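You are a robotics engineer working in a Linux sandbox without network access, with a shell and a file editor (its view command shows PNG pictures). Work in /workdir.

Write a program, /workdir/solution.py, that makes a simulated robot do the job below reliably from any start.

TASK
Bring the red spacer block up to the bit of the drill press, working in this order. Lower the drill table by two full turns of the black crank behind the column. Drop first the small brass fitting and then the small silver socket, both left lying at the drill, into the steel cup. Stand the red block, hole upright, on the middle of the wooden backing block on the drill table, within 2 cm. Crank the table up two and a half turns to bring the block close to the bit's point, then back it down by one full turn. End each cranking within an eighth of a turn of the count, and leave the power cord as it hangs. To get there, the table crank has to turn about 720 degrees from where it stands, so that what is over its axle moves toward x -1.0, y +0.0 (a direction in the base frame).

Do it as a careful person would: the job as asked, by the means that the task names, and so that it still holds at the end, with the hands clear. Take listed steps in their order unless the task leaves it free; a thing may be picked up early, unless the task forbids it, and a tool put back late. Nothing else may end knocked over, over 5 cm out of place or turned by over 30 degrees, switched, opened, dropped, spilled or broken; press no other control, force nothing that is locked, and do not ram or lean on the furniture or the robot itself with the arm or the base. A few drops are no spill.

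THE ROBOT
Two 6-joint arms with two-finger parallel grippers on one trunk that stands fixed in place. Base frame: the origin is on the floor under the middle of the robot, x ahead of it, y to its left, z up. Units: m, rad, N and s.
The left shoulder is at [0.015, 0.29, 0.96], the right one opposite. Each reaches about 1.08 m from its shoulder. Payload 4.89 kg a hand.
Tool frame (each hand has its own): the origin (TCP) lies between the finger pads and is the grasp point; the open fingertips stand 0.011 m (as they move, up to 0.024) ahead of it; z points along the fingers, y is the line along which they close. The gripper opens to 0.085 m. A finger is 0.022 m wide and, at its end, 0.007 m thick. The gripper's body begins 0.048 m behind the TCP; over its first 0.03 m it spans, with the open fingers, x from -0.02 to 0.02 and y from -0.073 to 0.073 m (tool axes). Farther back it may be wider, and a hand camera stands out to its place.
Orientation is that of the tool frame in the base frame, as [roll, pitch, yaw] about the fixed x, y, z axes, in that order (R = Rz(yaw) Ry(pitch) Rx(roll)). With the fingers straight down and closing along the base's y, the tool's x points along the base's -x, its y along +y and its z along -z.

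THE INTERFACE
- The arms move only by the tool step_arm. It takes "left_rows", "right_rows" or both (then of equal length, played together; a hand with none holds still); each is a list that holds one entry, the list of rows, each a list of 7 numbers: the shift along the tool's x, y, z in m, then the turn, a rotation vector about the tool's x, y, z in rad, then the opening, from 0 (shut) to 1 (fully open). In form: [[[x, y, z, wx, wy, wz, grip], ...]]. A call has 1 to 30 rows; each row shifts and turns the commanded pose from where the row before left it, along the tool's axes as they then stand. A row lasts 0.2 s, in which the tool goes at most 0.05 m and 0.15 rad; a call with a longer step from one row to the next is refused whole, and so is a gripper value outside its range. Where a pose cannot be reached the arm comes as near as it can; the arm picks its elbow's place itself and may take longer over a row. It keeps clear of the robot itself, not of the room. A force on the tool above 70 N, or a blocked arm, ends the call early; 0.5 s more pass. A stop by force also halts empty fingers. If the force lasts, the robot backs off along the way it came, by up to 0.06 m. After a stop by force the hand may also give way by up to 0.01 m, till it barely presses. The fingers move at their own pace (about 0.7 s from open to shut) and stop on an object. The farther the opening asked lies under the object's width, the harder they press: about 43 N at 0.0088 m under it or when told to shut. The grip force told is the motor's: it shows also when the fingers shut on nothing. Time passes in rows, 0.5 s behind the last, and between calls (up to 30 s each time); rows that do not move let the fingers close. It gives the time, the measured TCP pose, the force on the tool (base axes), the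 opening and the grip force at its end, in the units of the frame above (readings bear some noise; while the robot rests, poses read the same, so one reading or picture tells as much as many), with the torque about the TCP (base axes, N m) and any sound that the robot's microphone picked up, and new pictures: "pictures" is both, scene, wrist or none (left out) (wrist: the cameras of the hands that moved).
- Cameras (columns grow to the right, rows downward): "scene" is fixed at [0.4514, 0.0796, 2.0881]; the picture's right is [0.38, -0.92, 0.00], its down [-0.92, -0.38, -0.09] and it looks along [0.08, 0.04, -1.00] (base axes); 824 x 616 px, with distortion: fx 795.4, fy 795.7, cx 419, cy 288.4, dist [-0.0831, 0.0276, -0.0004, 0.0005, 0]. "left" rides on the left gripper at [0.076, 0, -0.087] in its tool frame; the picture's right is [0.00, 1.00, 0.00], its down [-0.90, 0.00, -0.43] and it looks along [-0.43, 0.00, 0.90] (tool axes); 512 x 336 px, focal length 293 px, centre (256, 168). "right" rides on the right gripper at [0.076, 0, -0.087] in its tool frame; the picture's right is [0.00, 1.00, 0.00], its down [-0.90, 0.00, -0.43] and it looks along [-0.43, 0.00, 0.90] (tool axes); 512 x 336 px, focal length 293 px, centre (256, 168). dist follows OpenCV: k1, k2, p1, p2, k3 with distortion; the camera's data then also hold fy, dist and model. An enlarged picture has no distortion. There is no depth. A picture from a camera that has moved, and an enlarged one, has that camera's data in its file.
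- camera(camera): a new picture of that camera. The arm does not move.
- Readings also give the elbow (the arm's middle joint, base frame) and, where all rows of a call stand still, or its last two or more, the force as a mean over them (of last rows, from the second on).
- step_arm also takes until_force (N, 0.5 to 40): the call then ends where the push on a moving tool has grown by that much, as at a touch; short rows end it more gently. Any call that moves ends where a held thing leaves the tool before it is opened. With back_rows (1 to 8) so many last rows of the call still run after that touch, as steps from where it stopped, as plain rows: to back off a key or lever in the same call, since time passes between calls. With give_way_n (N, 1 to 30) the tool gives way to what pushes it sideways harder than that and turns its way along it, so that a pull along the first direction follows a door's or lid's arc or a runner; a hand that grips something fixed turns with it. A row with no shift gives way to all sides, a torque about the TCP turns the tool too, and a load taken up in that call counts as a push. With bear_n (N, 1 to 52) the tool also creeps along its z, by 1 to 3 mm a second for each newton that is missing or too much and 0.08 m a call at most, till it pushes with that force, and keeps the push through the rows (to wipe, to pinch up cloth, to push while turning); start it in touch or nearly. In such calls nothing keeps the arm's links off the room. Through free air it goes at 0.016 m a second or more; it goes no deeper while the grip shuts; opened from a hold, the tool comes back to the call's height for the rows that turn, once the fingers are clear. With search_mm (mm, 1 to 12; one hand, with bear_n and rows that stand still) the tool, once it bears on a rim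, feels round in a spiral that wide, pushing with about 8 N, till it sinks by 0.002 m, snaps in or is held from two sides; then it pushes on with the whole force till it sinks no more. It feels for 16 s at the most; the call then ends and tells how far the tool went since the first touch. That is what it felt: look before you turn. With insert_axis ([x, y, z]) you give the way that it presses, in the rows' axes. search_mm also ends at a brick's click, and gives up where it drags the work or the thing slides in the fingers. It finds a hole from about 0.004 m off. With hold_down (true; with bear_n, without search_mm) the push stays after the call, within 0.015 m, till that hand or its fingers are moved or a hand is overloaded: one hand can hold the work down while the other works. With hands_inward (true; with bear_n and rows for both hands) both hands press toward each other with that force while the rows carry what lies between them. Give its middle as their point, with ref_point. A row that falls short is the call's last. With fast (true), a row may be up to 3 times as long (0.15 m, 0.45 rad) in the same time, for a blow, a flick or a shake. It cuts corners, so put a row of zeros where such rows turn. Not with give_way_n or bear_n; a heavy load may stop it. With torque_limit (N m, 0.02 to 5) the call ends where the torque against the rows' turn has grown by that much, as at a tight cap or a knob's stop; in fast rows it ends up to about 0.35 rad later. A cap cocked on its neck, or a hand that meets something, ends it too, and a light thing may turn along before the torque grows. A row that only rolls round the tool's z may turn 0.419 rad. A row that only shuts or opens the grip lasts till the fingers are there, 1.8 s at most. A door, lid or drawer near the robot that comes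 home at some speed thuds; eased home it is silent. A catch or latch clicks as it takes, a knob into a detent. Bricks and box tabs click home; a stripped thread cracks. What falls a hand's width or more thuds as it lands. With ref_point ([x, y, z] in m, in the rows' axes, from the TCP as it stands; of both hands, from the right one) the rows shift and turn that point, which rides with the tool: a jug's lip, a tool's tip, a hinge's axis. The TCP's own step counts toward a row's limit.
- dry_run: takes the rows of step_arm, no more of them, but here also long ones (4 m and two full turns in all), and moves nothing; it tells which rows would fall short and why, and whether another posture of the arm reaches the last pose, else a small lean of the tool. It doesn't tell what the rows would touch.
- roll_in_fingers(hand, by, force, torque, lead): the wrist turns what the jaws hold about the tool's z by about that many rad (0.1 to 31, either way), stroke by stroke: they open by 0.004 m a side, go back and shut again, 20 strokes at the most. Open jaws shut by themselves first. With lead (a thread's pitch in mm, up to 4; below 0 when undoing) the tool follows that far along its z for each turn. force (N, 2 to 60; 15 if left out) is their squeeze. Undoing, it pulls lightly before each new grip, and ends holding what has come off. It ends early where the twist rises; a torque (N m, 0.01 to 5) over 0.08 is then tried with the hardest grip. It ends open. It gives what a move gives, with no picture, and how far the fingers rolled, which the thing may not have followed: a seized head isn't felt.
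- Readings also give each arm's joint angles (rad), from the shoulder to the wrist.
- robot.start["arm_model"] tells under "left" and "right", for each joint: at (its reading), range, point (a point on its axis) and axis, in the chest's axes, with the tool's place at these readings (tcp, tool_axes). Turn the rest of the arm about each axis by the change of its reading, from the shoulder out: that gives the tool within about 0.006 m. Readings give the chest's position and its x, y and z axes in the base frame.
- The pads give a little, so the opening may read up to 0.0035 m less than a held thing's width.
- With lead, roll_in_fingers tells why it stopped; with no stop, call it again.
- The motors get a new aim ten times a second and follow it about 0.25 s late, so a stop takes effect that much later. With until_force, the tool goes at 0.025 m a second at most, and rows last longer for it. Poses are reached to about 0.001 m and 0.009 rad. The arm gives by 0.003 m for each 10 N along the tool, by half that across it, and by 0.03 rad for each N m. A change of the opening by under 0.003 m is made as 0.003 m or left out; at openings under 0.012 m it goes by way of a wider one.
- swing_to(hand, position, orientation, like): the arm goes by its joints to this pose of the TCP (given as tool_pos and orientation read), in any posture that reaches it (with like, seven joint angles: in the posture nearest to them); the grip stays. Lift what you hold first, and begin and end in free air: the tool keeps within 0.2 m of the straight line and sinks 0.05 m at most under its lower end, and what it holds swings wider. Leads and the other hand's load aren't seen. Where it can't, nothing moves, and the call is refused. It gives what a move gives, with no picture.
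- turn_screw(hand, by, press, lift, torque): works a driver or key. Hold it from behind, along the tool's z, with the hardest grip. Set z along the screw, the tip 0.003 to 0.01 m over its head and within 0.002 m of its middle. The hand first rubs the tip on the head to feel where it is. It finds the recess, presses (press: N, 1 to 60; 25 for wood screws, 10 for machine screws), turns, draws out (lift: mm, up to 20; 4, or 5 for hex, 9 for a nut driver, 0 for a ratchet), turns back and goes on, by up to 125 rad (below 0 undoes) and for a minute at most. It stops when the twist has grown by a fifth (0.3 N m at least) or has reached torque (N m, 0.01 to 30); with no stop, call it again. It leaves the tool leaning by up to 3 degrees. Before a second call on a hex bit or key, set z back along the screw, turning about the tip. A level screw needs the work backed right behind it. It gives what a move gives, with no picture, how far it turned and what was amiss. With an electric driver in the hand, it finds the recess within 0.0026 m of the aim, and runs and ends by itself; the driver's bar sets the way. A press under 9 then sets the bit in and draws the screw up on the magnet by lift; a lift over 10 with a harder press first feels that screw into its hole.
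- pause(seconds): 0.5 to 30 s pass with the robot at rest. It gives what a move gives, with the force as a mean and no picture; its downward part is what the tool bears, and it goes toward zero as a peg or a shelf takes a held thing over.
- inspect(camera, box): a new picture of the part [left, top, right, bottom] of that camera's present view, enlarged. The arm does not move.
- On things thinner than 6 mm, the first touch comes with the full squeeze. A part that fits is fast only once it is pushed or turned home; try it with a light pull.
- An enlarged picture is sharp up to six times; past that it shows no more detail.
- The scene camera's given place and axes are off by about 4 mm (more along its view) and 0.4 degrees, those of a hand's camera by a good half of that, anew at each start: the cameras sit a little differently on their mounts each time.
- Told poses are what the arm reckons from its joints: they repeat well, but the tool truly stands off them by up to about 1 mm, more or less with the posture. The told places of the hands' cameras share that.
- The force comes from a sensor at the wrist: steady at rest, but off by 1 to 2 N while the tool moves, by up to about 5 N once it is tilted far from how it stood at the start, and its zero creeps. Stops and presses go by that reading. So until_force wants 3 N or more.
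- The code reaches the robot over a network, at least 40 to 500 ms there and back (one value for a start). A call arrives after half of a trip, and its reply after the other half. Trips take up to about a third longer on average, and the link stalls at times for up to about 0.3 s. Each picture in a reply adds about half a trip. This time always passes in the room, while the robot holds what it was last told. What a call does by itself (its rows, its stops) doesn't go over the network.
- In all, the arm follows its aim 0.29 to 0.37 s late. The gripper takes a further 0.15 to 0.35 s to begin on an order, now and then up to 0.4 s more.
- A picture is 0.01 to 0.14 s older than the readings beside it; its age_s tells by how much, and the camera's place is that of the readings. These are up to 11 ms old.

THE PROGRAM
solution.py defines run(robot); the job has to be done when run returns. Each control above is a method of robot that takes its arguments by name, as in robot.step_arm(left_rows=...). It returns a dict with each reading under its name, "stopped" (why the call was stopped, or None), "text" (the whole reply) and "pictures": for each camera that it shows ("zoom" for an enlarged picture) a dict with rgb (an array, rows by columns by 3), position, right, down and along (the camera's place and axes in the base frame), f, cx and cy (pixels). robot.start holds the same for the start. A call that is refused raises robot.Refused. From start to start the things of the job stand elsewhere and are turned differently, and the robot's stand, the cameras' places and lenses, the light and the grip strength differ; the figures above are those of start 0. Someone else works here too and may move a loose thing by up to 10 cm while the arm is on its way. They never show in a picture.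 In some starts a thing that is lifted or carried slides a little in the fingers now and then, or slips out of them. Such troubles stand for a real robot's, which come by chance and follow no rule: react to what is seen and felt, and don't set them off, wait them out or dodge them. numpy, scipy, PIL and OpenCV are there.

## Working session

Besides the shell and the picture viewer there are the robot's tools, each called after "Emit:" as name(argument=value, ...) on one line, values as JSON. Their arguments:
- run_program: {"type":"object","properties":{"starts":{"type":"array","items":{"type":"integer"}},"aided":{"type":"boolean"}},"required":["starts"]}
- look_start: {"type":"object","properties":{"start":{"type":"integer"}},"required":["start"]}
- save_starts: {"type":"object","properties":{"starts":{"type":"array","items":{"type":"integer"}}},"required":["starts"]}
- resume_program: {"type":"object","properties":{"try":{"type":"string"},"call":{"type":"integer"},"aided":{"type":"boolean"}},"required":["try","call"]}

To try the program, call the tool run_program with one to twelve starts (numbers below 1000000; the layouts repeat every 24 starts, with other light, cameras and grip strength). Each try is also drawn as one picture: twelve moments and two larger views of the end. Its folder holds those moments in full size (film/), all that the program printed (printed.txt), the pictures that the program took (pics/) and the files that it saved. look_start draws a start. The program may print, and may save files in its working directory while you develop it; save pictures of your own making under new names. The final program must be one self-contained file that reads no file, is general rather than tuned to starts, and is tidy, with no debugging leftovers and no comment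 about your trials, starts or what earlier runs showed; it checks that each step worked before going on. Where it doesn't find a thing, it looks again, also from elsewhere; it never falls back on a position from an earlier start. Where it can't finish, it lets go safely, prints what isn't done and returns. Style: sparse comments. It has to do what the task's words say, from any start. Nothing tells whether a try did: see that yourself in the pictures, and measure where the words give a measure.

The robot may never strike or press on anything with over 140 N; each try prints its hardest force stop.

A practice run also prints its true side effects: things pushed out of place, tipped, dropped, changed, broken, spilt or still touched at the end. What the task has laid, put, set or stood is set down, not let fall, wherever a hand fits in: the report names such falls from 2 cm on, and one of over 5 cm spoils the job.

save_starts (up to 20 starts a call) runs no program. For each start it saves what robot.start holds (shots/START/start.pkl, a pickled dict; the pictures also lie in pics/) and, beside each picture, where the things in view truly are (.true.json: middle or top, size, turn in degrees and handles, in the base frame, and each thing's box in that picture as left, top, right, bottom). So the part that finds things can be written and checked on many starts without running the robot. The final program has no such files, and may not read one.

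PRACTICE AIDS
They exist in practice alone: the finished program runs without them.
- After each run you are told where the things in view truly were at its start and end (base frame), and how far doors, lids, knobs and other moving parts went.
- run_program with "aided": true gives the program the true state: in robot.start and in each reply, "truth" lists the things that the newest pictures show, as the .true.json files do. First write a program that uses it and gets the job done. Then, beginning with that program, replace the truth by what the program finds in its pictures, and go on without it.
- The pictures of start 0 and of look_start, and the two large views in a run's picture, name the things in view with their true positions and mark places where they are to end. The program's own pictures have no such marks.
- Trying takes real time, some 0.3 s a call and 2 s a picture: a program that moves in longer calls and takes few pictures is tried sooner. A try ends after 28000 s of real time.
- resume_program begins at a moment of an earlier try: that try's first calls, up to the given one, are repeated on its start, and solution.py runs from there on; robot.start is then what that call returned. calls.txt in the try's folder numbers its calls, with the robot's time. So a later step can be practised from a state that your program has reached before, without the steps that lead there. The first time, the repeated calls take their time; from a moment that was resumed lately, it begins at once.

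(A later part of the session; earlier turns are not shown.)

View /workdir/runs/025_start471/film.png

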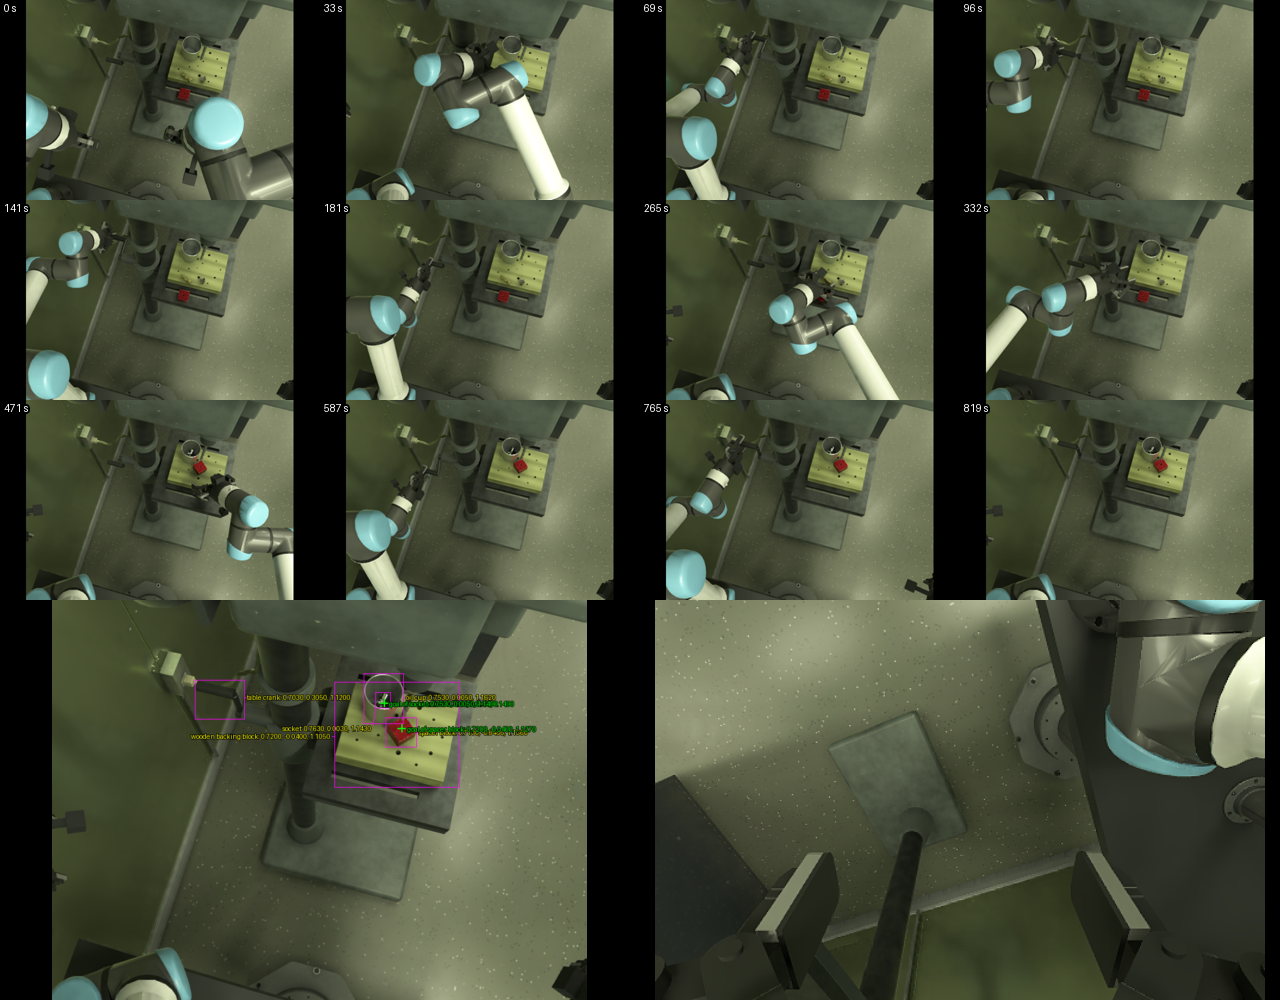

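```bash
cd /workdir; for d in runs/025_*; do echo "$d camera $(grep -c ' camera' $d/calls.txt) inspect $(grep -c inspect $d/calls.txt)"; done; ls runs/025_start471/pics/*.png | xargs -n1 basename | tr '\n' ' '; python3 - <<'E'
import glob,cv2,numpy as np
f=[p for p in sorted(glob.glob('/workdir/runs/025_start471/pics/*.png')) if '000_' not in p and 'zoom' not in p]
ims=[]
for p in f[9:21]:
    im=cv2.imread(p); cv2.putText(im,p.split('/')[-1],(4,14),0,0.5,(0,255,255)); ims.append(im)
cv2.imwrite('/workdir/dev/v.png',np.vstack([np.hstack(ims[k:k+3]) for k in range(0,12,3)]))
E
```

```text
runs/025_start457 camera 34 inspect 2
runs/025_start458 camera 34 inspect 2
runs/025_start460 camera 34 inspect 2
runs/025_start461 camera 34 inspect 2
runs/025_start464 camera 34 inspect 2
runs/025_start466 camera 34 inspect 2
runs/025_start469 camera 34 inspect 2
runs/025_start470 camera 34 inspect 2
runs/025_start471 camera 34 inspect 2
runs/025_start474 camera 34 inspect 2
runs/025_start476 camera 34 inspect 2
runs/025_start477 camera 34 inspect 2
000_left.png 000_right.png 000_scene.png 005_right.png 014_right.png 017_right.png 028_left.png 103_left.png 112_right.png 114_right.png 120_right.png 128_left.png 135_right.png 141_right.png 151_right.png 157_right.png 163_left.png 168_left.png 173_left.png 185_right.png 190_right.png 197_left.png 202_left.png 203_zoom.png 209_left.png 210_zoom.png 214_left.png 229_right.png 235_right.png 241_left.png 247_left.png 325_left.png 331_right.png 335_left.png 371_left.png 377_right.png 379_right.png 384_right.png 392_left.png 
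```

View /workdir/dev/v.png

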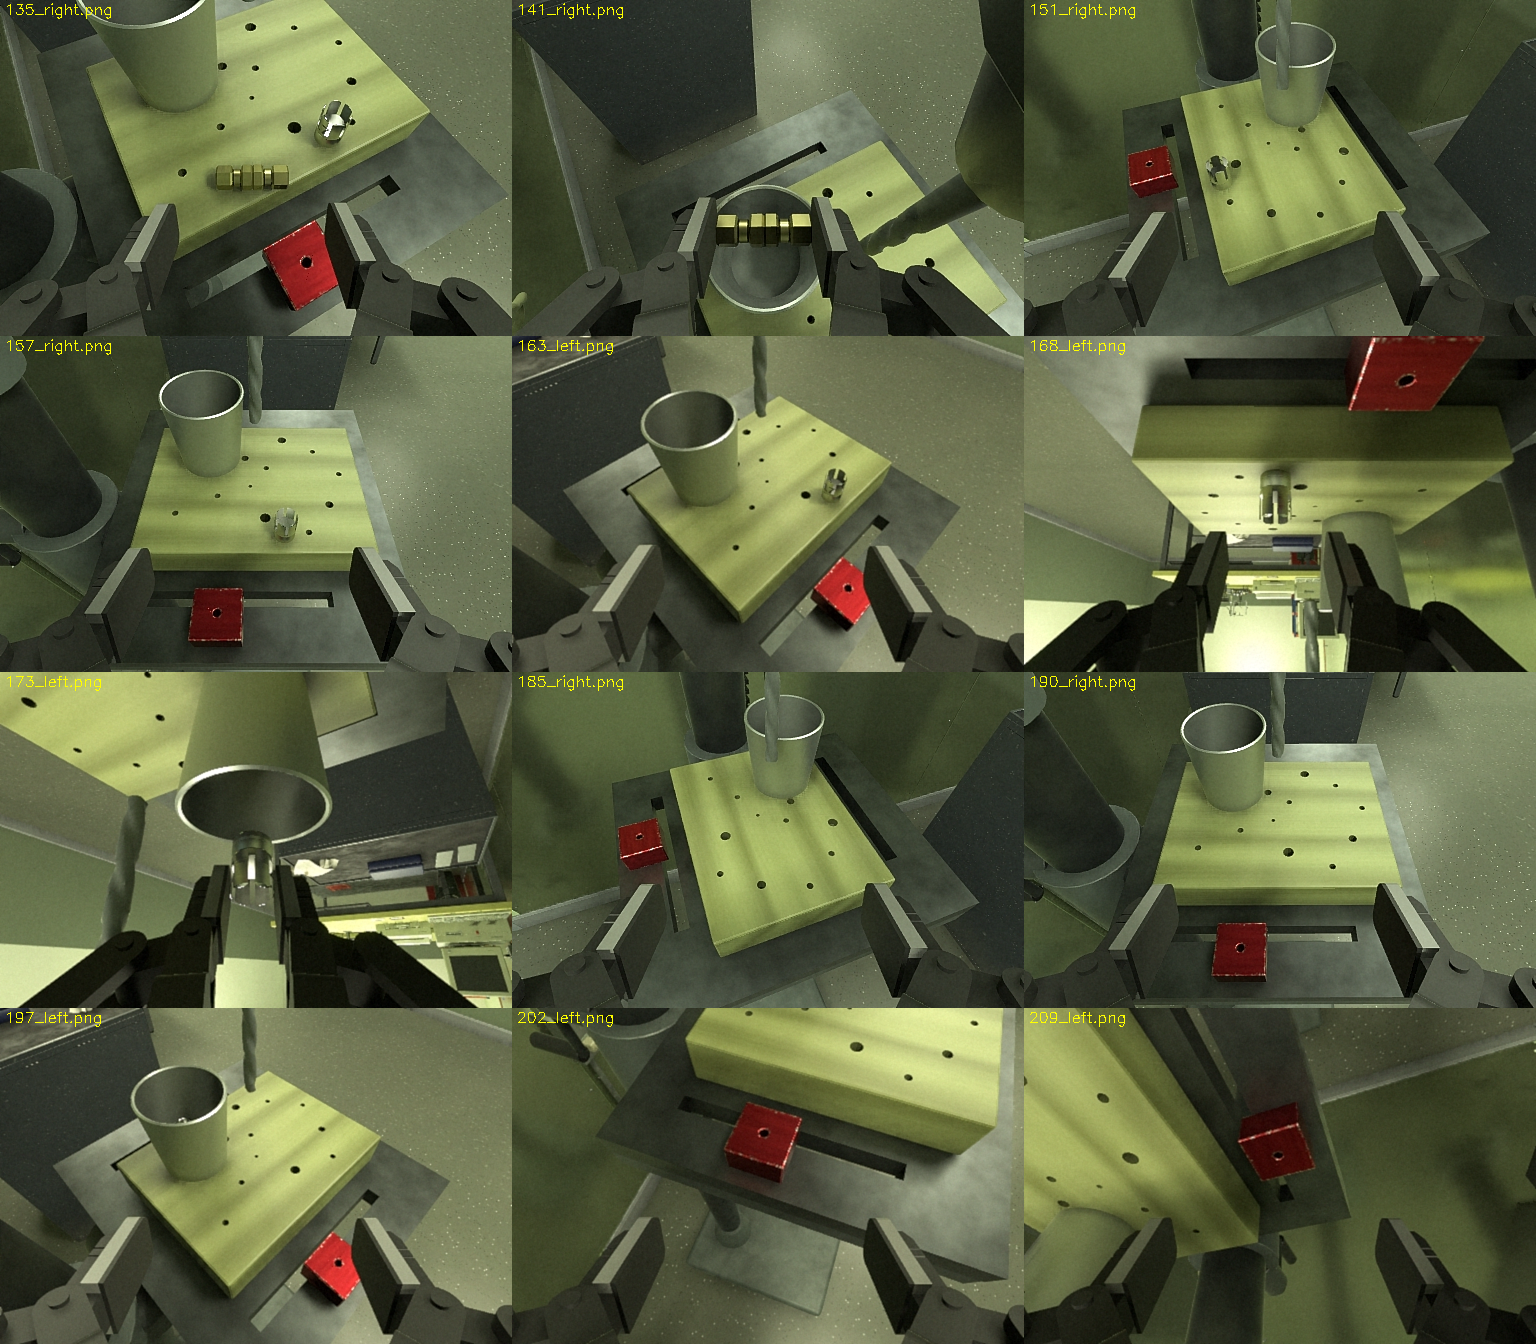

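```bash
cd /workdir; cmp solution.py /tmp/solution_final_a.py && cmp solution.py runs/025_start477/solution.py && echo "solution.py is the file that was tried"; tail -5 solution.py
```

```text
solution.py is the file that was tried
                self.mover.park(arm)


def run(robot):
    Job(robot).run()
```

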